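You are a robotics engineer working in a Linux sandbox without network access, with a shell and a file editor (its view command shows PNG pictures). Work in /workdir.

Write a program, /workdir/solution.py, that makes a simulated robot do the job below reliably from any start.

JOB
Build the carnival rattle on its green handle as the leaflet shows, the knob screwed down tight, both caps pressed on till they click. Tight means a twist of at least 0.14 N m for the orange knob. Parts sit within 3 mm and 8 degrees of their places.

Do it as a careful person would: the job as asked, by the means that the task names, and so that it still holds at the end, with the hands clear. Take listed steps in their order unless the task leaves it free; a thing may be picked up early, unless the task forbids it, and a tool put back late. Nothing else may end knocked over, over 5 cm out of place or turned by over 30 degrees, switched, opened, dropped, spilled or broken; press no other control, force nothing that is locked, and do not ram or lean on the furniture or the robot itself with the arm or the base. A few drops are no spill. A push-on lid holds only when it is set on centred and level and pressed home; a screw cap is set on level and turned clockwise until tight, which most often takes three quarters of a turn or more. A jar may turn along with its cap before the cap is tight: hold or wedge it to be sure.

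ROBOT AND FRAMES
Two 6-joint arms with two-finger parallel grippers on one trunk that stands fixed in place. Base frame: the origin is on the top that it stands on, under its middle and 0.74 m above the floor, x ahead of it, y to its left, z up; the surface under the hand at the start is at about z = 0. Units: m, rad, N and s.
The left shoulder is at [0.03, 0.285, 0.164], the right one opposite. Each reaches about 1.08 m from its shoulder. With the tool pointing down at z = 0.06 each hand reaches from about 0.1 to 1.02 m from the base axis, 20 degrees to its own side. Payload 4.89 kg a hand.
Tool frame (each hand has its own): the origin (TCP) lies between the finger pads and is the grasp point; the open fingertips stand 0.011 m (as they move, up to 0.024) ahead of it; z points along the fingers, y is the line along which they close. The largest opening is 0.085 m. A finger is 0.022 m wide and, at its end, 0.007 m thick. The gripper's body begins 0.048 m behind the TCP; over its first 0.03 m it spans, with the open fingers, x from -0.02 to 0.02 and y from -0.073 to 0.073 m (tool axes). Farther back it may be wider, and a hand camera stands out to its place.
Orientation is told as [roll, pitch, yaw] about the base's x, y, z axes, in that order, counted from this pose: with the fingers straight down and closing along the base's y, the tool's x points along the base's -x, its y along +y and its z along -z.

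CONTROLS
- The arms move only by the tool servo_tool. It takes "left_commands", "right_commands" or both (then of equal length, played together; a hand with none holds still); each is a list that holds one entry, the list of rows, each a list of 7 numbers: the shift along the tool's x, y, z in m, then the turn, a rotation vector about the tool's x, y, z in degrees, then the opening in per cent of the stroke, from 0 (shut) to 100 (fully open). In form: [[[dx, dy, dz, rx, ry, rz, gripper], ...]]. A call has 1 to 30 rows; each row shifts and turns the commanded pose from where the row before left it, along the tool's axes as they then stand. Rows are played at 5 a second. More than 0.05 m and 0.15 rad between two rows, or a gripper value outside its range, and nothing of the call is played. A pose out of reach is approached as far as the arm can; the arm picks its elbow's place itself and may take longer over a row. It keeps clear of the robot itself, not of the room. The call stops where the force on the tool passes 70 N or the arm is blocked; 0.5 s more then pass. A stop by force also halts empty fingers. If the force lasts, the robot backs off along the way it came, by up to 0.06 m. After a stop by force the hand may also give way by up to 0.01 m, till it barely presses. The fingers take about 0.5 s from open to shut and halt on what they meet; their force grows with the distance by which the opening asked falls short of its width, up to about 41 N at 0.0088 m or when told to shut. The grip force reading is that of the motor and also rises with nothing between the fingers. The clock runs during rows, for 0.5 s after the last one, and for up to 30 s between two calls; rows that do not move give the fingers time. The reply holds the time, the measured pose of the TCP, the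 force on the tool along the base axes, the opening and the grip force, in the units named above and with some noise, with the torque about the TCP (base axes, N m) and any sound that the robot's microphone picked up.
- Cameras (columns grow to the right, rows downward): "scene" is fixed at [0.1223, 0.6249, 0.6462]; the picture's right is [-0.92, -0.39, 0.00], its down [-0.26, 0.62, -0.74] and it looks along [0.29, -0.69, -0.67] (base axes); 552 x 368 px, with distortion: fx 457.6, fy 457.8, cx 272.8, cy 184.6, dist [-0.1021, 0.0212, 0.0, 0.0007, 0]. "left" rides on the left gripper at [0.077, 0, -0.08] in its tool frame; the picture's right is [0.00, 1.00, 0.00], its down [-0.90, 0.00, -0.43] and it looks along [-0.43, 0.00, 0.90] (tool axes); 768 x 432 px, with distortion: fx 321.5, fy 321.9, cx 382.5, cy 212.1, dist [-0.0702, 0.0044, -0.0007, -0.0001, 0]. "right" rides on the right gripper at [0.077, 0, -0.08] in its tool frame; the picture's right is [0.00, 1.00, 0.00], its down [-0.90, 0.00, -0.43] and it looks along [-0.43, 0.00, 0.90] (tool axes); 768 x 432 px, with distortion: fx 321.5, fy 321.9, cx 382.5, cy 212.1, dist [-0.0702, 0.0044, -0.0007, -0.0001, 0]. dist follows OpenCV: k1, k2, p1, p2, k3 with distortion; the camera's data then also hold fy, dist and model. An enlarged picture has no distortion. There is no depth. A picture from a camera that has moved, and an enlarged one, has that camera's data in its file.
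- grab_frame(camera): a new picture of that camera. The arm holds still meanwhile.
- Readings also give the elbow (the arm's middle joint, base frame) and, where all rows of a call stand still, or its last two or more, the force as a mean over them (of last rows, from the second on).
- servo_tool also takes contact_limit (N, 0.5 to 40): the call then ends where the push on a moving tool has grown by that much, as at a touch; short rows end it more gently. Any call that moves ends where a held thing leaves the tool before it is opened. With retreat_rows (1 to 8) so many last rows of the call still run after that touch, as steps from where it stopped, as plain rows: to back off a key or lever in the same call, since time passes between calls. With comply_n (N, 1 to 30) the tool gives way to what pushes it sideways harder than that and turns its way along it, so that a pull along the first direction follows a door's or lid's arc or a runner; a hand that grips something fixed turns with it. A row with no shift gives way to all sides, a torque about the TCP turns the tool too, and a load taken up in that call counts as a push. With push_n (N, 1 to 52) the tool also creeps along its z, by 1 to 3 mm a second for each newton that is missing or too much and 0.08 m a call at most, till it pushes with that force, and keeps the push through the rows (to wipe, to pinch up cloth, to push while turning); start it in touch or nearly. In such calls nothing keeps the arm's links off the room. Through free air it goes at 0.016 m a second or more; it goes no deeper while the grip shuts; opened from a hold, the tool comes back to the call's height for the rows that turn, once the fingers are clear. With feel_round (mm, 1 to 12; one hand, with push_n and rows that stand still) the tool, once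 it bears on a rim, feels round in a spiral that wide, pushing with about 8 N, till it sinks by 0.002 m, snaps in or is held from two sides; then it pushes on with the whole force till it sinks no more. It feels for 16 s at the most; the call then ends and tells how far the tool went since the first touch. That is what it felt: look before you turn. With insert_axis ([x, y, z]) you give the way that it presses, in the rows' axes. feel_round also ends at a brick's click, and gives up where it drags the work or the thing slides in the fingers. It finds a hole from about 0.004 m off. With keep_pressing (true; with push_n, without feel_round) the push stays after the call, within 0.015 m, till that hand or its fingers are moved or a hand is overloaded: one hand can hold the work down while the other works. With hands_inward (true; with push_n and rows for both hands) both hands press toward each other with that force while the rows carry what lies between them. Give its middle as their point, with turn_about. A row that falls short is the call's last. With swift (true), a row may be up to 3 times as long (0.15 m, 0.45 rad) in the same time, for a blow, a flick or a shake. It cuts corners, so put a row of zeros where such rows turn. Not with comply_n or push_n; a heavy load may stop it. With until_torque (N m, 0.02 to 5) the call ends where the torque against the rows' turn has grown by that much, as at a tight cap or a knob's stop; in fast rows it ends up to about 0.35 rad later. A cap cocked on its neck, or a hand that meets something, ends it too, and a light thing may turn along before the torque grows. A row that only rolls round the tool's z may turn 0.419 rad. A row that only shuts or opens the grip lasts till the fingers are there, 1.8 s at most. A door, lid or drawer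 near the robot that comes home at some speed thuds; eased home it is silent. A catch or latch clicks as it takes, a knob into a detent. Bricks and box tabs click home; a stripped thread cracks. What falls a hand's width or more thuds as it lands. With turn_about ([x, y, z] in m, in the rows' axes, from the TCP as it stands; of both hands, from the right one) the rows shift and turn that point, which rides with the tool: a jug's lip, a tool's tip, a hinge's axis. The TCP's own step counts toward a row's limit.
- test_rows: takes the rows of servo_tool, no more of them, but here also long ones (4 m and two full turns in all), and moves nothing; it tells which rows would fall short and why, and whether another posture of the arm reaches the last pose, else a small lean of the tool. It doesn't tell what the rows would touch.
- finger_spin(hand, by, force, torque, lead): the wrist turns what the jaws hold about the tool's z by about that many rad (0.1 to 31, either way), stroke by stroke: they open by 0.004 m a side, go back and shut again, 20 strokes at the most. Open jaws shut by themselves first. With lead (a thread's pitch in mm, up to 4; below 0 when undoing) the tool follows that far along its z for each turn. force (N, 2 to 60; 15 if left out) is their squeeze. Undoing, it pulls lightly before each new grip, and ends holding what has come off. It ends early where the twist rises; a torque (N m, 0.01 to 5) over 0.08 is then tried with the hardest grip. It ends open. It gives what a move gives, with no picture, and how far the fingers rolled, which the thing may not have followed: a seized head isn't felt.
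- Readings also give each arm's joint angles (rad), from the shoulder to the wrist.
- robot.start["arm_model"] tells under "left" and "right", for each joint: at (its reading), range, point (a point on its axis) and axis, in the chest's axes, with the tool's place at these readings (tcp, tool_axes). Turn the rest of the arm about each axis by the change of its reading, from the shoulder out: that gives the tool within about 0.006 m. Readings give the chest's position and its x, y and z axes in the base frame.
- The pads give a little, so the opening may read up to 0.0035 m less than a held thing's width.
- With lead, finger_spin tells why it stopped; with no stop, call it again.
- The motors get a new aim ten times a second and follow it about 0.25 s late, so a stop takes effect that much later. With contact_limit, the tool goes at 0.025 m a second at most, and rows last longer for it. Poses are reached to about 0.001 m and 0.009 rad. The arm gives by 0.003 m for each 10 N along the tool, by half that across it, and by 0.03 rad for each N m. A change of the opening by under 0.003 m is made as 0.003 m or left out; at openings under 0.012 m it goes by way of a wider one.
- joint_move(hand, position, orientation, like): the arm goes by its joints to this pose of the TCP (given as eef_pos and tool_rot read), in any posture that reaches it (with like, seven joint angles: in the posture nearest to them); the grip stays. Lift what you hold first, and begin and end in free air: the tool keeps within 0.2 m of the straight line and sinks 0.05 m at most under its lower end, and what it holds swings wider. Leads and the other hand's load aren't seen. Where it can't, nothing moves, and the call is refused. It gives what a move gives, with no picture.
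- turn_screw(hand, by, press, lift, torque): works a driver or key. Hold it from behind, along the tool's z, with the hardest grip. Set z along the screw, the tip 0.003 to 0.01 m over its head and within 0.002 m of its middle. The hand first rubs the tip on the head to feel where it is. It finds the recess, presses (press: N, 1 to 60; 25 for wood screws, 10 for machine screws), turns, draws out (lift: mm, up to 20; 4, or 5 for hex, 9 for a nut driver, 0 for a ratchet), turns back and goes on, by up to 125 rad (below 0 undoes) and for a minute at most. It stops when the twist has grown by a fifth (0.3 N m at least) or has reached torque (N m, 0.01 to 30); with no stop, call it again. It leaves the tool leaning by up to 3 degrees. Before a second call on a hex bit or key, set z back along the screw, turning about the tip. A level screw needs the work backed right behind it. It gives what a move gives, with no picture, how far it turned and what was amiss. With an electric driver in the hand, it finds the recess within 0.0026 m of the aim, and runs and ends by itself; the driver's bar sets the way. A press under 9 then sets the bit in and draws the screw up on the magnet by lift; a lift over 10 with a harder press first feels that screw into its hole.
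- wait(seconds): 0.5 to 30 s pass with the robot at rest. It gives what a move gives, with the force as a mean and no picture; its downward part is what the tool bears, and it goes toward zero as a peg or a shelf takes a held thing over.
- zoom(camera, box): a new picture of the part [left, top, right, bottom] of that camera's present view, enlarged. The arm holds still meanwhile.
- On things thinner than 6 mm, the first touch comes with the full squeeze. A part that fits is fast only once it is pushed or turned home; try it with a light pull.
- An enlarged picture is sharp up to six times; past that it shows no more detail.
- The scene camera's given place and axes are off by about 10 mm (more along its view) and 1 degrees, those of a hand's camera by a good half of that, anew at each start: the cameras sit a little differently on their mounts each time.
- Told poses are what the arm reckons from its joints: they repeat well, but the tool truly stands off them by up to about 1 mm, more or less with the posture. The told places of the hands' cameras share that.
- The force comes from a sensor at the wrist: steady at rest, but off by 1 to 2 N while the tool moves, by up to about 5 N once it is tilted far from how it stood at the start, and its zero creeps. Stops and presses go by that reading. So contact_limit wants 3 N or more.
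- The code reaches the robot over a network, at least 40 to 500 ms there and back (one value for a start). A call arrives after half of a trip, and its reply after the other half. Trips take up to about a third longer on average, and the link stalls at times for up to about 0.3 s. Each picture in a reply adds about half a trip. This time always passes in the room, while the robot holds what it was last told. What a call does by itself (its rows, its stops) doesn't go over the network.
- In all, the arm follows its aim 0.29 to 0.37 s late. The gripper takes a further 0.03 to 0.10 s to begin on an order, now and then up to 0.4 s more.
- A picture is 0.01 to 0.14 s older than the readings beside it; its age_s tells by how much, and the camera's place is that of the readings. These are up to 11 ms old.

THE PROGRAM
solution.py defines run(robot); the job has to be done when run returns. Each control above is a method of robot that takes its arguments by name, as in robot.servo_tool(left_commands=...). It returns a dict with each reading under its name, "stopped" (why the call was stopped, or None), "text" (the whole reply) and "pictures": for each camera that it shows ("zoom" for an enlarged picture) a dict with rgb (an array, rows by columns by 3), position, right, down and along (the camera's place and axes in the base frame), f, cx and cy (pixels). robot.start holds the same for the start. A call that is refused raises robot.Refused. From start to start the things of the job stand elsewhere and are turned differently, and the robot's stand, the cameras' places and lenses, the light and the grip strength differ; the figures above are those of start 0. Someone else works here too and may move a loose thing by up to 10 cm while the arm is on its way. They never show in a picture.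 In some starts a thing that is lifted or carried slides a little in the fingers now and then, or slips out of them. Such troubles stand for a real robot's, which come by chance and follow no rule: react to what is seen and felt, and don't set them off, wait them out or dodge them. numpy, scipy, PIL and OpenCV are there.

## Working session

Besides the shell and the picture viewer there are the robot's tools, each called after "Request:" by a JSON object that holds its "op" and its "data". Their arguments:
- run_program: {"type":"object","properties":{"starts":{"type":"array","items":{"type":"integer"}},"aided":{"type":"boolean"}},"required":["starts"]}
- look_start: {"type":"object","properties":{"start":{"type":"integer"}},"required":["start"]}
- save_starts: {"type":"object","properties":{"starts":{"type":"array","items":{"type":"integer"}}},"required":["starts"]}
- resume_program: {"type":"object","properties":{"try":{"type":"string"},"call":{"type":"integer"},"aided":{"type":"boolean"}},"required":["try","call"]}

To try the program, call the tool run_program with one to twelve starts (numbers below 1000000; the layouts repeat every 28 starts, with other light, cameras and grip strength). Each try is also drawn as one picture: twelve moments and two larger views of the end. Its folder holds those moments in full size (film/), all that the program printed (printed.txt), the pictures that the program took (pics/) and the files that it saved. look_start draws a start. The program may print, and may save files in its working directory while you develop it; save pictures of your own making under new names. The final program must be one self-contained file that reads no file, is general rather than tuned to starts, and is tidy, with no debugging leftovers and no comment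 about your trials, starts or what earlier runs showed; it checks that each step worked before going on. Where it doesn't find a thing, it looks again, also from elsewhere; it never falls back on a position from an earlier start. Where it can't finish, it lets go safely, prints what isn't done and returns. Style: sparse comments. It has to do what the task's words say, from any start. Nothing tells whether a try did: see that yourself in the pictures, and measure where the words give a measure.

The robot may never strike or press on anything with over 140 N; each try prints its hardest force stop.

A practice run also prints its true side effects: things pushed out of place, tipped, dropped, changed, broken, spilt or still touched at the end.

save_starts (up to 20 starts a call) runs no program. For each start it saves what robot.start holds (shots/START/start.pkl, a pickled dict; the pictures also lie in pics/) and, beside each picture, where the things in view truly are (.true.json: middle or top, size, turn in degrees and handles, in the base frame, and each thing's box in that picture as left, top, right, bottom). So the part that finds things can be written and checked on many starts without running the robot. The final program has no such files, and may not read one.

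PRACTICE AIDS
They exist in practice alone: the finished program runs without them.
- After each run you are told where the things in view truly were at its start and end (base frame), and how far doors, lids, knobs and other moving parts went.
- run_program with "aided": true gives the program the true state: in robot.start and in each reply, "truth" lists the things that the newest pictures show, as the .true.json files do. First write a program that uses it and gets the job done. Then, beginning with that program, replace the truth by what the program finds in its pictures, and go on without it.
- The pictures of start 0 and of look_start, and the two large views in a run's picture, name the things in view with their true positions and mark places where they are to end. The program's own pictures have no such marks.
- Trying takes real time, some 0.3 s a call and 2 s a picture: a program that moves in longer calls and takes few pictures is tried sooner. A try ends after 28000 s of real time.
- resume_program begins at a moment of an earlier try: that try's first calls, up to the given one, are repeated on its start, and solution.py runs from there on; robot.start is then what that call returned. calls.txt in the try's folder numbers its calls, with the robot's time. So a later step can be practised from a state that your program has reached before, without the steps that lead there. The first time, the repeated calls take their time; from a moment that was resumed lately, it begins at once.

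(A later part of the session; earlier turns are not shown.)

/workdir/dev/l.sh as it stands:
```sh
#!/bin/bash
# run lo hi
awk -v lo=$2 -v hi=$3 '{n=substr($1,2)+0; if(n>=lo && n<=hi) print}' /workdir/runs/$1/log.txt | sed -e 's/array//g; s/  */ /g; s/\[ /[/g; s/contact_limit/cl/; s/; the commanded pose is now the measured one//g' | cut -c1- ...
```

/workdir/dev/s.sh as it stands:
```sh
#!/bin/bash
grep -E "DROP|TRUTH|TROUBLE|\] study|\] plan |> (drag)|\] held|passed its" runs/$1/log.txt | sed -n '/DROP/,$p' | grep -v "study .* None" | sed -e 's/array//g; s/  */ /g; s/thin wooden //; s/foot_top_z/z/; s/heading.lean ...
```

```bash
cd /workdir && dev/l.sh 030_start32 60 122 230
```

```text
[60 122s] servo r 30 {'cl': 8} p [282.9 -45.2 67. ] r [0. 1. 89.9] F [-0.1 -0.5 0.5] M [0.07 -0.01 0.01] w 0.0133 
[61 124s] servo r 5 {'cl': 8} p [283.1 -44.9 50.6] r [0. 0.9 89.9] F [-0.4 0. 2. ] M [0.02 -0.02 0.02] w 0.0133 stopped in row 5 (right hand): the force on the tool changed by as much as was asked; the commanded pose now lies on t
[61 124s] TROUBLE the right arm did not arrive: stopped in row 5 (right hand): the force on the tool changed by as much as was asked; the commanded pose now lies on the row's line, as far along as the tool got
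[61 124s] PRINT Trying again: the right arm did not arrive: stopped in row 5 (right hand): the force on the tool changed by as much as was asked; the commanded pose now lies on the row's line, as far along as the tool got
[62 126s] servo r 6 p [282.7 -45.4 213.6] r [0. 1. 89.9] F [0.3 -0.4 0.1] M [0.06 0.04 -0.01] w 0.0133 
[62 126s] > set_aside:first cap
[62 126s] >> plan:first cap
[63 126s] plan right cost 0.8 heading/lean [(90, 1)] tilt 0 bite 1000.0 open -13
[64 128s] servo r 3 p [282.8 -45.4 213.4] r [0. 1. 89.9] F [0.3 -0.1 -0.2] M [0.02 0.03 -0.01] w 0.0133 
[64 128s] >> measure_hold
[65 128s] fit 65 set_aside:first cap/measure_hold 0.89 140 (([79.79, -5.08, 190.38]), ([0.22, -0.1 , 119.88]))
[65 128s] held [-0.65 -0.09 22.99] axis [1.15 0.16]
[66 131s] servo r 3 p [282.8 -45.4 213.4] r [0. 1. 89.9] F [0.3 -0.3 0. ] M [0.04 0.04 -0.02] w 0.0133 
[67 138s] servo r 30 {'cl': 8} p [282.3 -45.3 66.4] r [0. 1. 89.9] F [0.1 -0.2 0.7] M [0.03 0.02 0.01] w 0.0133 
[68 139s] servo r 5 {'cl': 8} p [282.8 -44.8 50.8] r [0. 0.9 89.9] F [-0.1 -0.1 1.3] M [0.03 0.03 0.01] w 0.0133 stopped in row 5 (right hand): the force on the tool changed by as much as was asked; the commanded pose now lies on 
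[68 139s] TROUBLE the right arm did not arrive: stopped in row 5 (right hand): the force on the tool changed by as much as was asked; the commanded pose now lies on the row's line, as far along as the tool got
[68 139s] PRINT Trying again: the right arm did not arrive: stopped in row 5 (right hand): the force on the tool changed by as much as was asked; the commanded pose now lies on the row's line, as far along as the tool got
[69 142s] servo r 6 p [282.1 -45.5 213.5] r [0. 1. 89.9] F [0.1 -0.1 0.1] M [0.01 0.01 -0.01] w 0.0133 
[69 142s] > set_aside:first cap
[69 142s] >> plan:first cap
[70 142s] plan right cost 0.05 heading/lean [(60, 1)] tilt 0 bite 1000.0 open -13
[71 144s] servo r 6 p [277.6 -195.1 213.2] r [0.2 1. 59.9] F [0.1 0.1 0.4] M [-0.01 0.04 0.01] w 0.0133 
[71 144s] >> measure_hold
[72 144s] fit 72 set_aside:first cap/measure_hold 0.88 141 (([229.33, -10.21, 189.95]), ([0.27, 0.02, 89.86]))
[72 144s] held [-0.86 -0.07 23.22] axis [1.22 0.22]
[73 146s] servo r 3 p [278. -195.1 214.2] r [0.2 1. 59.9] F [0.1 -0.1 0. ] M [0.03 0.02 0. ] w 0.0133 
[74 154s] servo r 30 {'cl': 8} p [277.9 -195.3 67.2] r [0.2 0.9 59.9] F [0.1 -0.2 0.3] M [0.03 0.02 0.01] w 0.0133 
[75 155s] servo r 5 {'cl': 8} p [277.7 -195.5 48. ] r [0.2 1. 59.9] F [0.2 -0.4 0.5] M [0.08 0.03 0.01] w 0.0133 
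[76 157s] servo r 5 {'cl': 5} p [277.6 -195.6 40.2] r [0.2 1. 59.9] F [-0.3 -0.1 0.4] M [0.02 -0.03 0.02] w 0.0133 
[76 157s] >> release
[77 159s] servo r 2 p [277.6 -195.6 40.2] r [0.2 1. 59.9] F [-0.1 0.1 0.6] M [-0.01 0. 0.02] w 0.0211 
[78 161s] servo r 5 p [277.9 -195.5 59.7] r [0.2 1. 59.9] F [-0.1 -0.2 -0.1] M [0.04 -0.01 -0.01] w 0.0211 
[79 162s] servo r 4 p [277.8 -194.6 110.4] r [0.2 1. 59.9] F [-0.1 0.1 -0.4] M [0. 0. -0.02] w 0.0211 
[80 164s] servo r 4 p [278.5 -194.3 209.7] r [0.2 0.9 59.9] F [0.1 -0.2 0. ] M [0.03 0.01 -0.02] w 0.0211 
[80 164s] > follow_rig
[81 167s] servo r 9 p [459.6 -29.6 261.5] r [-0.6 22.2 -0.3] F [-0.1 0.6 0.5] M [-0.08 -0.03 0.04] w 0.0853 
[82 167s] fit 82 follow_rig 0.88 548 (([-0.95, 0.64, -0.02]), ([0. , -0. , -0.39]))
[82 167s] > set_aside:first cap
[82 167s] >> plan:first cap
[83 167s] plan right cost 0.8 heading/lean [(60, 0), (90, 0)] tilt 0 bite 7.0 open 10
[83 167s] >> grasp:first cap
[84 175s] servo r 9 p [277.8 -195.6 195.2] r [0. -0.3 60.1] F [0.4 0. 0.2] M [0.02 0.06 -0.01] w 0.0232 
[85 179s] servo r 19 {'cl': 8} p [278.1 -195.2 106.9] r [0.1 -0.2 60. ] F [-0.1 0.1 0.7] M [0. -0.02 0.01] w 0.0232 
[86 182s] servo r 10 {'cl': 6} p [278.4 -195.1 63.9] r [0.1 -0.2 60. ] F [0.1 -0.3 0.5] M [0.04 0.01 0.01] w 0.0232 
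[86 182s] >>> glance:first cap
[87 182s] fit 87 grasp:first cap/glance:first cap 0.91 151 (([231.14, -11.27, 17.42]), ([0.27, 0.04, 89.86]))
[87 182s] glance first cap (([231.14, -11.27, 17.42]), ([0.3, 0. , 89.9]), 0)
[88 184s] servo r 4 p [276.7 -196.5 64.4] r [0.1 -0.2 59.6] F [0.4 -0.1 0. ] M [0.02 0.05 0.01] w 0.0232 
[89 187s] servo r 10 {'cl': 6} p [276.9 -196.1 38.2] r [0.1 -0.2 59.6] F [-0.1 -0.1 0.5] M [0.01 -0.02 0.01] w 0.0232 
[90 189s] servo r 2 p [276.9 -196.1 38.2] r [0.1 -0.2 60.1] F [-0.3 -0.3 0.5] M [0.04 -0.04 0.01] w 0.0133 
[91 191s] servo r 6 p [277.6 -196.1 58.1] r [0.1 -0.2 60.1] F [-0.2 -0.1 -0.1] M [0.01 -0.03 -0.02] w 0.0133 
[92 193s] servo r 4 p [276.5 -195.3 107.5] r [0.1 -0.2 60.1] F [0.1 -0.3 -0.2] M [0.05 0.02 -0.01] w 0.0133 
[93 195s] servo r 4 p [276.1 -195.4 211.8] r [0.1 -0.2 60.1] F [0.3 0. 0.1] M [0. 0.04 -0.01] w 0.0133 
[94 196s] servo r 5 p [282.8 -44.1 211.4] r [-0.5 0.1 89.8] F [-0.1 -0.4 0.2] M [0.06 -0.02 -0.01] w 0.0133 
[94 196s] >> measure_hold
[95 196s] fit 95 set_aside:first cap/measure_hold 0.8 134 (([78.83, -5.05, 190.37]), ([0.2 , -0.23, 119.54]))
[95 196s] held [0.06 0.07 21.01] axis [0.16 -0.27]
[96 199s] servo r 3 p [282.9 -45.4 211.8] r [-0.5 0.1 90.3] F [-0.2 -0.2 0.3] M [0.03 -0.03 0. ] w 0.0133 
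[97 206s] servo r 30 {'cl': 8} p [283.6 -45.4 65.6] r [-0.5 0.1 90.3] F [-0.2 -0.1 0.4] M [0.02 -0.02 -0.01] w 0.0133 
[98 208s] servo r 5 {'cl': 8} p [284. -46. 49.3] r [-0.5 0.1 90.3] F [0.3 -0.6 1.4] M [0.06 -0.01 0.01] w 0.0133 stopped in row 5 (right hand): the force on the tool changed by as much as was asked; the commanded pose now lies on 
[98 208s] TROUBLE the right arm did not arrive: stopped in row 5 (right hand): the force on the tool changed by as much as was asked; the commanded pose now lies on the row's line, as far along as the tool got
[98 208s] PRINT Trying again: the right arm did not arrive: stopped in row 5 (right hand): the force on the tool changed by as much as was asked; the commanded pose now lies on the row's line, as far along as the tool got
[99 210s] servo r 6 p [284.4 -46. 212.3] r [-0.4 0.1 90.3] F [0. 0.2 0.1] M [-0.02 0.01 -0.02] w 0.0133 
[99 210s] > set_aside:first cap
[99 210s] >> plan:first cap
[100 210s] plan right cost 0.78 heading/lean [(90, 0)] tilt 0 bite 1000.0 open -13
[101 212s] servo r 2 p [282.9 -45.3 212.2] r [-0.5 0.1 90.3] F [0. -0.1 0.1] M [0.02 0. -0.01] w 0.0133 
[101 212s] >> measure_hold
[102 212s] fit 102 set_aside:first cap/measure_hold 0.87 134 (([79.63, -4.91, 190.83]), ([0.44, 0.58, 120.06]))
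[102 212s] held [-0.35 0.03 21.35] axis [0.67 -0.75]
[103 215s] servo r 3 p [282.9 -45.2 212.2] r [-0.7 0.6 90.3] F [0. -0.3 0. ] M [0.04 0. -0.01] w 0.0133 
[104 222s] servo r 30 {'cl': 8} p [280.9 -44.6 65. ] r [-0.7 0.6 90.3] F [-0.1 0.1 0.4] M [-0.01 -0.02 0.01] w 0.0133 
[105 224s] servo r 5 {'cl': 8} p [280.9 -44.5 49.5] r [-0.7 0.6 90.3] F [-0.2 -0.2 1.5] M [0.06 -0.01 0.01] w 0.0133 stopped in row 5 (right hand): the force on the tool changed by as much as was asked; the commanded pose now lies
[105 224s] TROUBLE the right arm did not arrive: stopped in row 5 (right hand): the force on the tool changed by as much as was asked; the commanded pose now lies on the row's line, as far along as the tool got
[105 224s] PRINT Trying again: the right arm did not arrive: stopped in row 5 (right hand): the force on the tool changed by as much as was asked; the commanded pose now lies on the row's line, as far along as the tool got
[106 226s] servo r 6 p [280.7 -44.8 212. ] r [-0.6 0.6 90.3] F [-0.1 -0.3 -0.2] M [0.04 -0.03 -0.01] w 0.0133 
[106 226s] > set_aside:first cap
[106 226s] >> plan:first cap
[107 226s] plan right cost 0.79 heading/lean [(90, 1)] tilt 0 bite 1000.0 open -13
[108 228s] servo r 3 p [283.1 -45.6 212.8] r [-0.7 0.6 90.3] F [-0.2 -0.1 -0.3] M [0.01 -0.03 0. ] w 0.0133 
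[108 228s] >> measure_hold
[109 228s] fit 109 set_aside:first cap/measure_hold 0.87 136 (([79.88, -4.64, 191.25]), ([0.01, -0.1 , 120.06]))
[109 228s] held [-0.59 0.03 21.52] axis [0.6 -0.61]
[110 230s] servo r 2 p [283.2 -45.6 212.8] r [-0.7 0.6 90.3] F [-0.2 -0.2 -0.2] M [0.03 -0.03 -0.01] w 0.0133 
[111 237s] servo r 30 {'cl': 8} p [281.7 -46.1 65.5] r [-0.7 0.6 90.3] F [-0.3 -0.1 0.4] M [0.03 -0.04 0.01] w 0.0133 
[112 238s] servo r 5 {'cl': 8} p [281.4 -46.1 49.7] r [-0.6 0.6 90.3] F [-0.3 0. 1.3] M [0.03 -0.05 0. ] w 0.0133 stopped in row 5 (right hand): the force on the tool changed by as much as was asked; the commanded pose now lies on
[112 238s] TROUBLE the right arm did not arrive: stopped in row 5 (right hand): the force on the tool changed by as much as was asked; the commanded pose now lies on the row's line, as far along as the tool got
[112 238s] PRINT Trying again: the right arm did not arrive: stopped in row 5 (right hand): the force on the tool changed by as much as was asked; the commanded pose now lies on the row's line, as far along as the tool got
[113 241s] servo r 6 p [281.1 -46.5 212.3] r [-0.6 0.6 90.3] F [-0.1 -0.3 -0.2] M [0.06 -0.01 -0.01] w 0.0133 
[113 241s] > set_aside:first cap
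[113 241s] >> plan:first cap
[114 241s] plan right cost 0.79 heading/lean [(90, 1)] tilt 0 bite 1000.0 open -13
[115 243s] servo r 3 p [283.2 -45.3 212.1] r [-0.7 0.6 90.3] F [-0.4 -0.3 -0.2] M [0.05 -0.07 -0.01] w 0.0133 
[115 243s] >> measure_hold
[116 243s] fit 116 set_aside:first cap/measure_hold 0.88 134 (([79.4 , -4.52, 190.41]), ([0.81, 0.1 , 120.07]))
[116 243s] held [-0.76 0.01 21.67] axis [1.25 -0.42]
[117 245s] servo r 3 p [283.4 -45.2 212.9] r [-0.4 1.2 90.3] F [-0.1 -0.4 -0.2] M [0.06 -0.01 -0.01] w 0.0133 
[118 252s] servo r 30 {'cl': 8} p [283.7 -45.6 66.1] r [-0.4 1.2 90.3] F [-0.2 -0.2 0.2] M [0.05 -0.03 0. ] w 0.0133 
[119 254s] servo r 5 {'cl': 8} p [284.2 -45.7 49.3] r [-0.4 1.2 90.3] F [-0.3 -0.5 1.2] M [0.06 -0.06 0. ] w 0.0133 stopped in row 5 (right hand): the force on the tool changed by as much as was asked; the commanded pose now lies 
[119 254s] TROUBLE the right arm did not arrive: stopped in row 5 (right hand): the force on the tool changed by as much as was asked; the commanded pose now lies on the row's line, as far along as the tool got
[119 254s] PRINT Trying again: the right arm did not arrive: stopped in row 5 (right hand): the force on the tool changed by as much as was asked; the commanded pose now lies on the row's line, as far along as the tool got
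[120 256s] servo r 6 p [283.3 -45.8 213.3] r [-0.4 1.3 90.3] F [-0.2 -0.1 -0.1] M [0.01 -0.03 -0.03] w 0.0133 
[120 256s] > set_aside:first cap
[120 256s] >> plan:first cap
[121 256s] plan right cost 0.05 heading/lean [(30, 1)] tilt 0 bite 1000.0 open -13
[122 259s] servo r 9 p [287.4 -195.2 212. ] r [-0.5 1.5 30.1] F [-0.2 0.2 0.1] M [-0.01 -0.01 0. ] w 0.0133 
[122 259s] >> measure_hold
```

```bash
cd /workdir && for r in 030_start29 030_start30; do echo == $r; grep -E "TROUBLE|\] study|\] plan |> (drag|fit)|\] glance (knob|first|second)" runs/$r/log.txt | sed -n '/fit:knob/,$p' | sed -e 's/array//g; s/  */ /g; s/heading.lean//' | cut -c1-120 | awk '{k=$0; sub(/^\[[^]]*\]/,"",k); if (k!=p) print; p=k}'; done
```

```text
== 030_start29
[255 511s] > fit:knob
[261 548s] >> drag:knob
[279 597s] study knob (([53.46, 4.74, 20.02]), ([ -0.1, 0.1, 106.3]), 0)
[284 635s] >> drag:knob
[302 681s] study knob (([54.08, 3.78, 20.03]), ([ -0.1, 0.2, 107. ]), 0)
[307 718s] >> drag:knob
[325 764s] study knob (([54.37, 2.18, 20.02]), ([-0.1, 0.1, 78.9]), 0)
[330 802s] >> drag:knob
[348 851s] study knob (([54.69, -0.73, 20.04]), ([ -0.1, 0.2, 108.4]), 0)
[353 889s] >> drag:knob
[371 937s] study knob None
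[389 971s] study knob (([55.15, -0.7 , 20.02]), ([ -0.1, 0.1, 107.9]), 0)
[394 1008s] >> drag:knob
[412 1057s] study knob (([55.06, -0.87, 20.03]), ([ -0.1, 0.1, 108.2]), 0)
[417 1094s] >> drag:knob
[435 1142s] study knob (([54.84, -1.18, 20.03]), ([-0.1, 0.1, 78.9]), 0)
[440 1180s] >> drag:knob
[452 1220s] TROUBLE there is no way to take the knob
[452 1220s] > fit:knob
[458 1228s] study knob (([59.17, 0.31, 20.03]), ([ -0.1, 0.1, 100.6]), 0)
[461 1232s] glance first cap (([146.71, 5.54, 17.05]), ([-0., 0., 90.]), 0)
[462 1232s] glance second cap None
[466 1237s] study second cap (([79.55, -3.85, 17.01]), ([-0.1, 0. , 90. ]), 0)
[471 1275s] >> drag:knob
[490 1326s] study knob (([59.32, 0.62, 20.03]), ([ -0.1, 0.1, 100.5]), 0)
[495 1364s] >> drag:knob
[513 1412s] study knob None
[531 1448s] study knob (([57.78, -1. , 20.03]), ([-0.1, 0.1, 97.6]), 0)
[536 1484s] >> drag:knob
[554 1533s] study knob (([58.24, 1.28, 20.03]), ([-0.1, 0.1, 96. ]), 0)
[559 1569s] >> drag:knob
[577 1619s] study knob (([58.82, 1.33, 20.03]), ([ -0.1, 0.1, 123.9]), 0)
[582 1654s] >> drag:knob
[600 1703s] study knob (([59.71, -1.4 , 20.04]), ([ -0.1, 0.1, 101.6]), 0)
[605 1740s] >> drag:knob
[623 1789s] study knob (([62.01, 1.37, 20.03]), ([-0.2, 0.1, 94.8]), 0)
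[628 1826s] >> drag:knob
[646 1873s] study knob None
[664 1908s] study knob (([65.3 , 6.46, 23.33]), ([ 71.3, -16.1, 23. ]), 72)
[669 1932s] >> drag:knob
[681 1980s] TROUBLE there is no way to take the knob
[681 1980s] > fit:knob
[687 1986s] study knob (([63.86, -1.63, 20.04]), ([ -0.1, 0.2, 102.3]), 0)
[690 1990s] glance first cap (([147.61, 5.96, 17.06]), ([ 0., 0., 90.]), 0)
[691 1990s] glance second cap None
[695 1995s] study second cap None
[698 2002s] glance second cap (([83.64, -3.83, 17.03]), ([-0., -0., 90.]), 0)
[703 2038s] >> drag:knob
[722 2089s] study knob (([65.64, 1.9 , 20.03]), ([-0.1, 0.1, 98. ]), 0)
[727 2128s] >> drag:knob
[745 2174s] study knob None
[763 2208s] study knob (([65.88, 2.45, 20.03]), ([-0.1, 0.1, 98.5]), 0)
[768 2246s] >> drag:knob
[786 2294s] study knob None
== 030_start30
[268 555s] > fit:knob
[271 588s] >> drag:knob
[290 640s] study knob None
[309 684s] study knob (([55.96, -4.37, 20.03]), ([-0.1, 0.1, 96.4]), 0)
[312 719s] >> drag:knob
[329 766s] study knob (([56.25, -3.63, 20.03]), ([ -0.1, 0.1, 125.1]), 0)
[333 803s] >> drag:knob
[350 850s] study knob (([55.58, -2.48, 20.02]), ([-0.1, 0.1, 96. ]), 0)
[354 887s] >> drag:knob
[371 934s] study knob None
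[390 976s] study knob (([55.35, -2.16, 20.03]), ([-0.1, 0.1, 95.3]), 0)
[393 1010s] >> drag:knob
[410 1057s] study knob (([51.6 , 3.46, 20.01]), ([ -0. , 0.1, 106.3]), 0)
[414 1095s] >> drag:knob
[431 1142s] study knob (([66.82, 14.97, 20.01]), ([ -0. , 0.1, 109.4]), 0)
[433 1154s] plan right cost 3.71  [(5, 32), (45, 32)] tilt 0 bite 4.4 open 10
[437 1178s] glance knob (([67. , 14.66, 19.98]), ([ -0. , 0.1, 109.7]), 0)
[455 1217s] plan left cost 0.05  [(-45, 0), (-45, 0)] tilt 0 bite 11.0 open 10
[459 1230s] glance knob (([-109.79, 31.58, 20.19]), ([ 0.1, 0.2, 151.1]), 0)
[481 1266s] study knob (([ -0.5 , 0.08, 149.46]), ([-0.2, 0.3, 1. ]), 0)
[484 1272s] glance knob (([ -0.24, 0.1 , 149.68]), ([ 0.1, -0. , 1.1]), 0)
[491 1369s] > fit:first cap
[495 1394s] >> drag:first cap
[501 1455s] TROUBLE the left arm did not arrive: stopped in row 15 (left hand): the force on the tool changed by as much
[504 1460s] > fit:first cap
[510 1475s] glance first cap (([145.76, 5.09, 17.05]), ([ 0. , 0. , 89.8]), 0)
[511 1475s] glance second cap None
[515 1480s] study second cap (([80.99, -3.94, 17.01]), ([-0. , 0. , 89.8]), 0)
[516 1480s] plan right cost 4.17  [(90, 21), (30, 21)] tilt 0 bite 3.7 open 10
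[520 1499s] glance first cap (([146.59, 4.86, 17.24]), ([-0. , 0. , 89.8]), 0)
[539 1530s] study first cap (([118.92, 10.54, 139.99]), ([-0.4, -0.3, -0. ]), 1)
[544 1543s] > fit:second cap
[547 1566s] >> drag:second cap
[565 1616s] study second cap None
[594 1671s] study second cap (([81.28, -2.73, 17.01]), ([-0.1, 0.1, 89.8]), 0)
[598 1698s] >> drag:second cap
[616 1749s] study second cap None
[649 1812s] study second cap (([81.69, -2.21, 17.01]), ([-0. , 0.1, 89.8]), 0)
[653 1839s] >> drag:second cap
[671 1890s] study second cap None
[689 1924s] study second cap (([81.65, -2.75, 17.01]), ([-0. , 0. , 89.8]), 0)
[692 1953s] >> drag:second cap
[710 2006s] study second cap None
[724 2034s] study second cap (([82.33, -2.65, 17.01]), ([-0.1, 0. , 89.8]), 0)
[727 2060s] >> drag:second cap
[746 2128s] study second cap None
[776 2195s] study second cap (([83.75, -2.17, 17.01]), ([-0.1, 0.1, 89.8]), 0)
[780 2223s] >> drag:second cap
[798 2274s] study second cap None
[802 2283s] study second cap (([ 84.57, -47.96, 17. ]), ([ 0. , -0. , 89.8]), 0)
[803 2283s] plan right cost 2.11  [(0, 21), (0, 21)] tilt 0 bite 5.6 open 10
[807 2300s] glance second cap (([ 85.15, -49.12, 17. ]), ([-0. , 0.1, 89.8]), 0)
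[826 2330s] study second cap (([119.18, -9.84, 139.96]), ([-0.2, -0.1, 1. ]), 0)
```

```bash
cd /workdir && dev/l.sh 030_start29 261 276 170 | grep -v "fit \|scan"; echo; dev/l.sh 030_start29 284 297 170| grep -v "fit \|scan"; echo; dev/l.sh 030_start30 547 561 170| grep -v "fit \|scan"; echo;  dev/l.sh 030_start30 780 793 170| grep -v "fit \|scan"
```

```text
[261 548s] servo l 2 p [420.3 680.4 380.4] r [0.2 -0.2 0.1] F [0.2 -0.3 0.2] M [0.05 0.03 -0.04] w 0.0853 
[261 548s] >> drag:knob
[262 555s] servo r 2 p [420. -679.7 380.2] r [-0.2 0.1 0.2] F [-0.2 0.4 0.3] M [-0.1 -0.03 -0.02] w 0.0853 
[264 568s] servo l 18 p [226.2 85.3 200.2] r [-0.1 -41.2 1.7] F [0.4 -1.1 -0.4] M [0.15 0.06 0. ] w 0.0 
[265 573s] servo l 20 {'cl': 8} p [226.6 85.8 109.8] r [-0.1 -41.1 1.7] F [0.2 -1.9 -0.5] M [0.21 0.01 0.09] w 0.0 
[266 577s] servo l 16 {'cl': 6} p [274.5 87.4 58.3] r [-0.1 -41.1 2.2] F [0. -1.7 -0.8] M [0.19 -0.05 0.07] w 0.0 
[267 579s] servo l 9 {'cl': 4} p [274.6 87.6 54.2] r [-0.1 -41.1 2.2] F [0.6 -1.7 0. ] M [0.17 -0.04 0.06] w 0.0 stopped in row 7 (left hand): the force on the tool chang
[268 580s] servo l 2 p [274.6 87.6 54.1] r [-0.1 -41.2 2.3] F [0.2 -1.3 2.3] M [0.18 -0.07 0.05] w 0.0 
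[269 584s] servo l 13 {'cl': 12} p [230.5 76.5 52.2] r [-0.1 -41.1 2.2] F [0.6 -1.5 -0.9] M [0.2 0.01 0.03] w 0.0 
[270 585s] servo l 2 p [230.9 76.6 54.8] r [-0.1 -41.1 2.3] F [0.6 -1.5 -1. ] M [0.2 0.01 0.04] w 0.0 
[271 587s] servo l 5 p [217. 76. 70.2] r [-0.1 -41.1 2.2] F [0.7 -1.4 -1.3] M [0.17 -0.01 0.01] w 0.0 
[272 588s] servo l 4 p [184.8 74.9 107.5] r [-0.1 -41.1 2.2] F [0.7 -1.5 -1.1] M [0.19 0.01 0. ] w 0.0 
[273 590s] servo l 4 p [184.8 74.6 210.4] r [-0.1 -41. 2.2] F [0.4 -1.7 -0.7] M [0.2 0.03 0.04] w 0.0 
[274 593s] servo l 9 p [392.4 103.3 295.5] r [0.1 21.9 -0.2] F [-0.6 -0.7 0.3] M [0.11 -0.11 -0.05] w 0.0853 
[275 593s] >>> study:knob
[276 595s] servo l 4 p [434.9 172.4 220.5] r [0.1 22.1 0.3] F [0.1 -0.6 0.3] M [0.13 -0.03 -0.02] w 0.0853 

[284 635s] servo l 2 p [420.7 679.3 380.5] r [0. -0.1 -0.1] F [0.6 -0.3 0.3] M [0.06 0.08 -0.04] w 0.0853 
[284 635s] >> drag:knob
[285 642s] servo r 2 p [420. -679.7 380.2] r [-0.1 0.1 0.2] F [-0.3 0.4 0.5] M [-0.08 -0.04 -0.02] w 0.0853 
[287 653s] servo l 17 p [353.2 100.4 200.2] r [-0.7 40.3 14.7] F [-0.6 -1.1 -0.4] M [0.18 -0.06 -0.08] w 0.0 
[288 658s] servo l 19 {'cl': 8} p [353.6 100.1 110.7] r [-0.9 40.3 14.7] F [-0.6 -1.4 -0.1] M [0.23 -0.09 -0.11] w 0.0 
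[289 662s] servo l 15 {'cl': 6} p [310. 87.2 57.6] r [-0.9 40.3 14.7] F [-0.4 -1. -0.3] M [0.16 -0.04 -0.07] w 0.0 
[290 664s] servo l 9 {'cl': 4} p [310.3 87.4 53.2] r [-0.9 40.3 14.7] F [-0.4 -1.2 0.1] M [0.19 -0.1 -0.09] w 0.0 stopped in row 7 (left hand): the force on the tool chan
[291 665s] servo l 2 p [310. 86.9 52.9] r [-0.9 40.3 14.7] F [0. -0.5 2.5] M [0.18 -0.13 -0.08] w 0.0 
[292 669s] servo l 13 {'cl': 12} p [355. 87.4 51.6] r [-0.9 40.3 14.7] F [-0.7 -1.3 -0.7] M [0.19 -0.05 -0.1 ] w 0.0 
[293 670s] servo l 2 p [354.8 87.1 54.6] r [-0.9 40.3 14.7] F [-0.8 -1.6 -0.6] M [0.21 -0.07 -0.15] w 0.0 
[294 672s] servo l 5 p [367.3 91.3 69.6] r [-0.9 40.3 14.7] F [-0.8 -1.6 -0.8] M [0.22 -0.07 -0.14] w 0.0 
[295 674s] servo l 4 p [398.3 99.9 107.9] r [-1. 40.2 14.7] F [-0.6 -0.9 -0.2] M [0.16 -0.09 -0.09] w 0.0 
[296 675s] servo l 4 p [398. 99.9 210.8] r [-1. 40.1 14.7] F [-0.6 -1.2 -0.4] M [0.19 -0.06 -0.11] w 0.0 
[297 677s] servo l 4 p [407. 92.4 303.7] r [0.2 21.8 0.1] F [-0.6 -0.6 0.2] M [0.1 -0.1 -0.04] w 0.0853 

[547 1566s] servo r 2 p [421.3 -679.4 380.2] r [0.1 -0.3 -0.1] F [0.2 0.6 0.1] M [-0.09 0.04 0.03] w 0.0 
[547 1566s] >> hand_over:second cap
[547 1566s] >> drag:second cap
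[548 1574s] servo l 2 p [419.5 679.7 379.5] r [0. -0.3 -0.1] F [0. -0.7 -0.3] M [0.11 0.02 0. ] w 0.0851 
[550 1588s] servo r 19 p [338.5 -25.2 208.3] r [-10. 42.6 -4. ] F [1. -1.6 2.3] M [0.23 -0.11 -0.17] w 0.0 
[551 1593s] servo r 23 {'cl': 8} p [339.7 -24.8 99.2] r [-9.4 42.5 -3.6] F [1.1 -1.3 2.4] M [0.2 -0.1 -0.14] w 0.0 
[552 1597s] servo r 15 {'cl': 6} p [293.7 -33.1 48.4] r [-9.5 42.5 -3.6] F [3.6 0. 3.2] M [0.11 0.02 -0.04] w 0.0 
[553 1598s] servo r 9 {'cl': 4} p [293.4 -33.1 46.5] r [-9.5 42.6 -3.6] F [2.2 0.3 1.1] M [0.17 -0.02 -0.07] w 0.0 stopped in row 3 (right hand): the force on the tool ch
[554 1600s] servo r 2 p [293.4 -33.1 46.3] r [-9.6 42.6 -3.6] F [3.9 0.4 3.4] M [0.06 0.03 0.01] w 0.0 
[555 1603s] servo r 13 {'cl': 12} p [331.5 -11.1 45.7] r [-9.4 42.5 -3.6] F [0.7 -1.3 1.8] M [0.18 -0.1 -0.13] w 0.0 
[556 1604s] servo r 2 p [331.5 -11. 48.6] r [-9.4 42.5 -3.6] F [1.1 -1.4 1.7] M [0.19 -0.04 -0.15] w 0.0 
[557 1606s] servo r 5 p [344.6 -8.8 63.3] r [-9.4 42.5 -3.6] F [0.8 -1.5 1.9] M [0.2 -0.1 -0.18] w 0.0 
[558 1608s] servo r 4 p [378.9 -3.3 99.7] r [-8.7 42.5 -3.2] F [1. -1.1 1.7] M [0.16 -0.05 -0.14] w 0.0 
[559 1610s] servo r 4 p [378.6 -3.2 211.1] r [-8.6 42.5 -3.2] F [0.9 -1.1 1.6] M [0.17 -0.04 -0.13] w 0.0 
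[560 1611s] servo r 4 p [388.3 -18.9 293.3] r [0.1 21.9 -0.3] F [0.3 0.1 0.7] M [-0.01 0.01 0.01] w 0.0851 
[561 1611s] >>> study:second cap

[780 2223s] servo r 2 p [420. -679.6 380. ] r [0. 0.1 -0.1] F [0.1 0.8 -0.4] M [-0.1 -0.01 0.02] w 0.0851 
[780 2223s] >> hand_over:second cap
[780 2223s] >> drag:second cap
[781 2230s] servo l 2 p [421.1 679.4 380.5] r [0.2 0.3 -0.1] F [0.2 -1.2 -0.5] M [0.2 0.05 0.02] w 0.0851 
[783 2244s] servo r 19 p [230.6 -19.2 214.3] r [-12.5 -48.7 -2.2] F [1.2 -1. -0.9] M [0.02 -0.04 0.15] w 0.0 
[784 2250s] servo r 26 {'cl': 8} p [232.6 -19.6 93.4] r [-12.4 -48.6 -2.2] F [1.3 -0.9 -1.2] M [0. -0.08 0.14] w 0.0 
[785 2254s] servo r 15 {'cl': 6} p [283.7 -36.3 48.1] r [-12.4 -48.6 -2.2] F [1.1 -0.8 -1.2] M [-0.01 -0.1 0.13] w 0.0 
[786 2256s] servo r 9 {'cl': 4} p [283.2 -36.2 42.8] r [-12.2 -48.6 -2.4] F [0.8 -0.9 -0.2] M [0.02 -0.04 0.13] w 0.0 stopped in row 8 (right hand): the force on the tool
[787 2257s] servo r 2 p [283.1 -36.4 42.7] r [-12. -48.6 -2.5] F [0.9 -1.9 2.4] M [0.17 0. 0.15] w 0.0 
[788 2261s] servo r 13 {'cl': 12} p [238.4 -36.7 41.4] r [-12.3 -48.9 -2.3] F [2.6 -1.1 1.6] M [-0.02 -0.1 0.13] w 0.0 
[789 2262s] servo r 2 p [238.1 -37.6 44.1] r [-12.3 -48.7 -2.3] F [1.4 -1.1 -1.1] M [0.03 -0.05 0.14] w 0.0 
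[790 2264s] servo r 6 p [223.9 -32.5 57. ] r [-12.2 -48.8 -2.4] F [1.3 -0.7 -1.4] M [-0.02 -0.09 0.09] w 0.0 
[791 2265s] servo r 4 p [214.4 -29.7 64.7] r [-12.3 -48.8 -2.3] F [1.4 -0.7 -1.4] M [-0.01 -0.09 0.08] w 0.0 
[792 2267s] servo r 5 p [214.4 -29.2 215.7] r [-12.2 -48.7 -2.4] F [1. -0.9 -1.3] M [0.01 -0.09 0.1 ] w 0.0 
[793 2270s] servo r 11 p [400.1 -21.4 304.3] r [-0.1 21.8 0. ] F [0. -0.1 0.3] M [0.02 0.01 -0.01] w 0.0851 
```

```bash
cd /workdir && ls runs | grep 029; cat runs/029*/printed.txt | cut -c1-260; dev/l.sh $(ls runs | grep 029 | head -1) 0 999 150 | grep -E "servo" | head -60
```

```text
029_start37
[109] start [('orange kno', [-110.0, 49.0, 20.0], 0), ('pink cap', [159.0, 77.0, 17.0], 0), ('pink cap', [70.0, 105.0, 17.0], 0), ('rattle wor', [55.0, 55.0, 50.0], 0)]
[109] room -1.0 -1.0 [-0.75  0.15 -0.64] [-0.63  0.12  0.77]
[109] room -1.0 -1.0 [-0.75  0.15 -0.64] [ 0.63 -0.12 -0.77]
[109] room -0.0008313229688583614 -1.0 [-0.75  0.15 -0.64] [-0.19 -0.98  0.  ]
[109] room 0.008 0.008 [-0.5  -0.   -0.87] [-0.87 -0.    0.5 ]
[115] F [0.2 1.1 3.8] [-1.7  0.4  3.8] 0.0549
[116] F [0.2 1.1 3.8] [-1.2  0.9 10. ] 0.0569
[121] knob [('orange kno', [-110.0, 69.0, 20.0], 0), ('pink cap', [159.0, 77.0, 17.0], 0), ('pink cap', [70.0, 105.0, 17.0], 0), ('rattle wor', [55.0, 55.0, 50.0], 0)]
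[121] room 0.008 0.0069274560115546654 [ 0.  0. -1.] [-0.  1.  0.]
[127] F [-0.6  0.5  3.4] [-0.3  2.1  3.7] 0.0465
[128] F [-0.6  0.5  3.4] [-0.5  2.2  4.2] 0.0463
[133] first cap [('orange kno', [-110.0, 69.0, 20.0], 0), ('pink cap', [159.0, 77.0, 17.0], 0), ('pink cap', [95.0, 106.0, 17.0], 0), ('rattle wor', [55.0, 55.0, 50.0], 0)]
[133] room -0.007285052788940469 -0.0012614268480809739 [ 0.   -0.71 -0.71] [ 0.   -0.71  0.71]
[133] room -0.007285052788940455 -0.0012614268480809323 [ 0.   -0.71 -0.71] [-0.    0.71 -0.71]
[133] room 0.0010666666666666667 0.0010666666666666667 [ 0.   -0.71 -0.71] [1. 0. 0.]
[139] F [0.4 1.4 6.2] [ 1.4 -1.2  6.4] 0.042
[140] F [0.4 1.4 6.2] [ 1.1 -1.1  5.9] 0.0421
[145] second cap [('orange kno', [-110.0, 69.0, 20.0], 0), ('pink cap', [130.0, 77.0, 17.0], 0), ('pink cap', [95.0, 106.0, 17.0], 0), ('rattle wor', [55.0, 55.0, 50.0], 0)]
[145] end 305 s, cpu 0
[110 231s] servo l 7 p [374.1 145.2 210.3] r [-0.1 30.3 0.5] F [0.7 0.7 -0.1] M [-0.12 0.08 0.03] w 0.0 
[111 236s] servo l 20 {'cl': 8} p [373.8 145.4 118.6] r [-0.2 29.9 -0.2] F [0.9 0.5 0.7] M [-0.09 0.06 0.05] w 0.0 
[112 239s] servo l 15 {'cl': 6} p [337.8 145.5 59.6] r [-0.2 29.9 -0.2] F [0.7 0.8 0.2] M [-0.12 0.08 0.06] w 0.0 
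[113 241s] servo l 9 {'cl': 4} p [337.9 145.5 55.2] r [-0.2 29.9 -0.2] F [0.9 0.9 0.5] M [-0.14 0.07 0.07] w 0.0 stopped in row 6 (left hand): the for
[114 243s] servo l 2 p [337.9 145.5 55.1] r [-0.2 29.9 -0.2] F [0.2 1.1 3.8] M [-0.13 0.09 0.07] w 0.0 
[115 244s] servo l 5 p [352.9 145. 54.9] r [-0.2 30. -0.2] F [-1.7 0.4 3.8] M [-0.14 0.09 0.04] w 0.0 
[116 246s] servo l 5 p [368.3 145.5 56.9] r [-0.2 30. -0.1] F [-1.2 0.9 10. ] M [-0.14 0.06 0.03] w 0.0 
[117 247s] servo l 2 p [368.5 145.8 60.4] r [-0.2 29.9 -0.2] F [0.7 0.7 -0.4] M [-0.12 0.11 0.04] w 0.0 
[118 249s] servo l 6 p [378.5 145.1 77.7] r [-0.2 29.9 -0.2] F [0.7 0.9 -0.6] M [-0.16 0.13 0.03] w 0.0 
[119 251s] servo l 4 p [403.1 145.7 121.6] r [-0.1 30.1 0.4] F [0.9 0.8 -0.5] M [-0.15 0.14 0.03] w 0.0 
[120 252s] servo l 4 p [403.4 145.8 211.7] r [-0.1 30.1 0.4] F [1.1 0.7 -0.5] M [-0.12 0.16 0.02] w 0.0 
[122 256s] servo l 13 p [393.4 -35.1 207.7] r [0.2 0.4 -89.7] F [-0.2 0.5 0.3] M [-0.07 -0.01 0. ] w 0.0 
[123 261s] servo l 19 {'cl': 8} p [393.5 -34.8 118.9] r [-0.1 -0.1 -89.6] F [-0.4 -0.1 0.7] M [0.02 -0.06 0.01] w 0.0 
[124 264s] servo l 15 {'cl': 6} p [393.1 -34.8 52.6] r [-0.1 0. -90.1] F [-0.4 0.1 0.8] M [-0.02 -0.05 0.01] w 0.0 
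[125 267s] servo l 9 {'cl': 4} p [392.9 -35. 46.4] r [-0.1 0. -90.1] F [-0.4 0.1 1.2] M [0.02 -0.05 0.01] w 0.0 stopped in row 8 (left hand): the forc
[126 268s] servo l 2 p [392.9 -35. 46.4] r [-0.1 0. -90.1] F [-0.6 0.5 3.4] M [0.02 -0.01 0.02] w 0.0 
[127 270s] servo l 5 p [394.1 -49.1 46.5] r [0. 0. -90.1] F [-0.3 2.1 3.7] M [-0.02 0.01 0.02] w 0.0 
[128 272s] servo l 5 p [393.7 -64.1 46.3] r [-0.1 0.1 -90.1] F [-0.5 2.2 4.2] M [-0.02 -0.02 0. ] w 0.0 
[129 273s] servo l 2 p [393.8 -64. 50.7] r [-0.1 -0.1 -90.1] F [-0.1 0.3 0.2] M [-0.03 -0.01 -0.01] w 0.0 
[130 274s] servo l 5 p [393. -63.7 70.3] r [-0.1 0. -90.1] F [-0.1 0.2 0.2] M [-0.01 0. -0.01] w 0.0 
[131 276s] servo l 4 p [393.8 -64.2 121.1] r [-0.1 0. -90.1] F [-0.2 0.1 0.1] M [-0.01 -0.03 -0.01] w 0.0 
[132 278s] servo l 4 p [393.8 -64.1 209.2] r [-0.1 0. -90.1] F [-0.3 0.2 0. ] M [-0.03 -0.05 -0.01] w 0.0 
[134 282s] servo l 15 p [365.3 -62.4 207.2] r [45.1 -0.2 -179.6] F [1.2 1.4 1.6] M [0.07 0.1 -0.13] w 0.0 
[135 287s] servo l 24 {'cl': 8} p [365.7 -62.5 96.6] r [45.1 -0.3 -179.5] F [0.7 1.7 1.6] M [0.04 0.04 -0.08] w 0.0 
[136 291s] servo l 15 {'cl': 6} p [365.7 -112. 49.6] r [45.2 0.2 -179.6] F [1.2 2. 1.6] M [0.02 0.11 -0.12] w 0.0 
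[137 294s] servo l 9 {'cl': 4} p [365.5 -112.1 42.2] r [45.3 0.2 -179.6] F [0.6 1.3 4.4] M [0.04 0.08 -0.1 ] w 0.0 
[138 295s] servo l 2 p [365.5 -112. 42. ] r [45.4 0.2 -179.6] F [0.4 1.4 6.2] M [0.02 0.1 -0.12] w 0.0 
[139 297s] servo l 5 p [365.8 -97.7 42. ] r [45.5 0.3 -179.6] F [1.4 -1.2 6.4] M [-0.02 0.06 -0.11] w 0.0 
[140 298s] servo l 5 p [365.7 -82.9 42.1] r [45.5 0.2 -179.6] F [1.1 -1.1 5.9] M [-0.03 0.07 -0.11] w 0.0 
[141 300s] servo l 2 p [365.9 -82.4 46.1] r [45.2 0.2 -179.6] F [0.9 1.6 0.8] M [-0.02 0.07 -0.12] w 0.0 
[142 302s] servo l 6 p [365.3 -68.2 60. ] r [45.2 0.2 -179.6] F [0.9 1.1 0.9] M [0.04 0.07 -0.12] w 0.0 
[143 303s] servo l 4 p [365.8 -33. 95.5] r [45.2 0.2 -179.6] F [0.9 1.2 1. ] M [0.03 0.06 -0.12] w 0.0 
[144 305s] servo l 4 p [365.6 -32.9 207.8] r [45.2 0.2 -179.6] F [1.2 1.5 1.1] M [0.02 0.09 -0.15] w 0.0 
```

```bash
cd /workdir && awk '/def sweeps/,/^# -------.*building/' src_v4_sweep/f_job.py; grep -l "> sweep" runs/02[3-8]*/log.txt
```

```text
    def sweeps(self, part):
        """Where the shut fingertips can start and end to push the part into the open, best first."""
        things, options = self.things(part), []
        P = apply(part.T, part.shape.points)
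        tips = [(x, y, tip(0)) for x in np.linspace(-0.011, 0.011, 7) for y in np.linspace(-0.0076, 0.0076, 5)]
        for way, length, worth in self.shifts(part, things):
            across = np.cross(UP, way)
            aside, ahead = (P - part.T[:3, 3]) @ across, (P - part.T[:3, 3]) @ way
            leans = [0 * way] + [axis * a * DEG for axis in (way, -way, across, -across) for a in (18, 30, 45)]
            for off in (0, *np.outer([1, -1], (0.7 * aside.max(), aside.max() + 3 * MM * (aside.max() < 0.015))).ravel()):
                start = part.T[:3, 3] + across * off + way * (ahead[np.abs(aside - off) < 0.014].min() - 0.018)
                start[2] = self.floor(start) + 2 * MM
                for lean, k in product(leans, range(4)):
                    T = pose(R=tool_rotation(np.arctan2(way[1], way[0]) + k * np.pi / 2, lean))
                    ends = apply(T, tips)
                    low = ends[:, 2].min()
                    T = shifted(T, start - np.r_[ends[ends[:, 2] < low + 0.6 * np.ptp(P[:, 2]), :2].mean(0), low])
                    options.append((self.arm.awkward(T) + abs(off) / aside.max() - 40 * worth, T, way * (length + 0.012)))
        for _, T, shift in sorted(options, key=lambda option: option[0]):
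            if (all(self.way_room(shifted(T, shift * k), 0, things) > 0.8 * MM for k in (0.5, 0, 1, 0.25, 0.75))
                    and self.way_room(T, 0, [(part.shape, part.T)]) > 2 * MM):
                yield T, shift

    def sweep(self, part):
        """Pushes a part that cannot be gripped where it lies into the open; tells whether there was a way."""
        if self.arm.part or part.bottom(part.T) > self.floor(part.T[:3, 3]) + 8 * MM:
            return False
        for arm in self.arms_for(part):
            for T, shift in islice(self.sweeps(part), 25):
                if arm.reaches(arm.route(arm.aim, backed(T, APPROACH)) + [T, shifted(T, shift)]):
                    arm.grip = 0.0
                    arm.travel(backed(T, APPROACH), gently=True)
                    arm.exit = arm.aim[:3, 3]
                    arm.move(shifted(T, UP * 2 * MM), step=5 * MM, contact_limit=6)
                    arm.touch_down()
                    for _ in range(2):
                        start = shifted(arm.T, UP * 0.6 * MM)
                        end = pose(np.r_[(T[:3, 3] + shift)[:2], start[2, 3]], T[:3, :3])
                        if arm.attempt(start, end, step=4 * MM, contact_limit=4):
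                            break
                    part.fell, part.T = shifted(part.T, (arm.T - T)[:3, 3] * [1, 1, 0] - unit(shift) * 0.012), None
                    arm.attempt(shifted(arm.T, UP * 2 * MM - unit(shift) * 4 * MM))
                    arm.exit = backed(arm.aim, APPROACH)[:3, 3]
                    arm.withdraw()
                    return True
        return False


# ---------------------------------------------------------------- building
runs/025_start0/log.txt
runs/025_start7/log.txt
runs/026_start10/log.txt
runs/026_start11/log.txt
runs/026_start12/log.txt
runs/026_start14/log.txt
runs/026_start9/log.txt
runs/027_start10/log.txt
runs/027_start11/log.txt
runs/027_start12/log.txt
runs/027_start13/log.txt
runs/028_start31/log.txt
runs/028_start34/log.txt
runs/028_start37/log.txt
```

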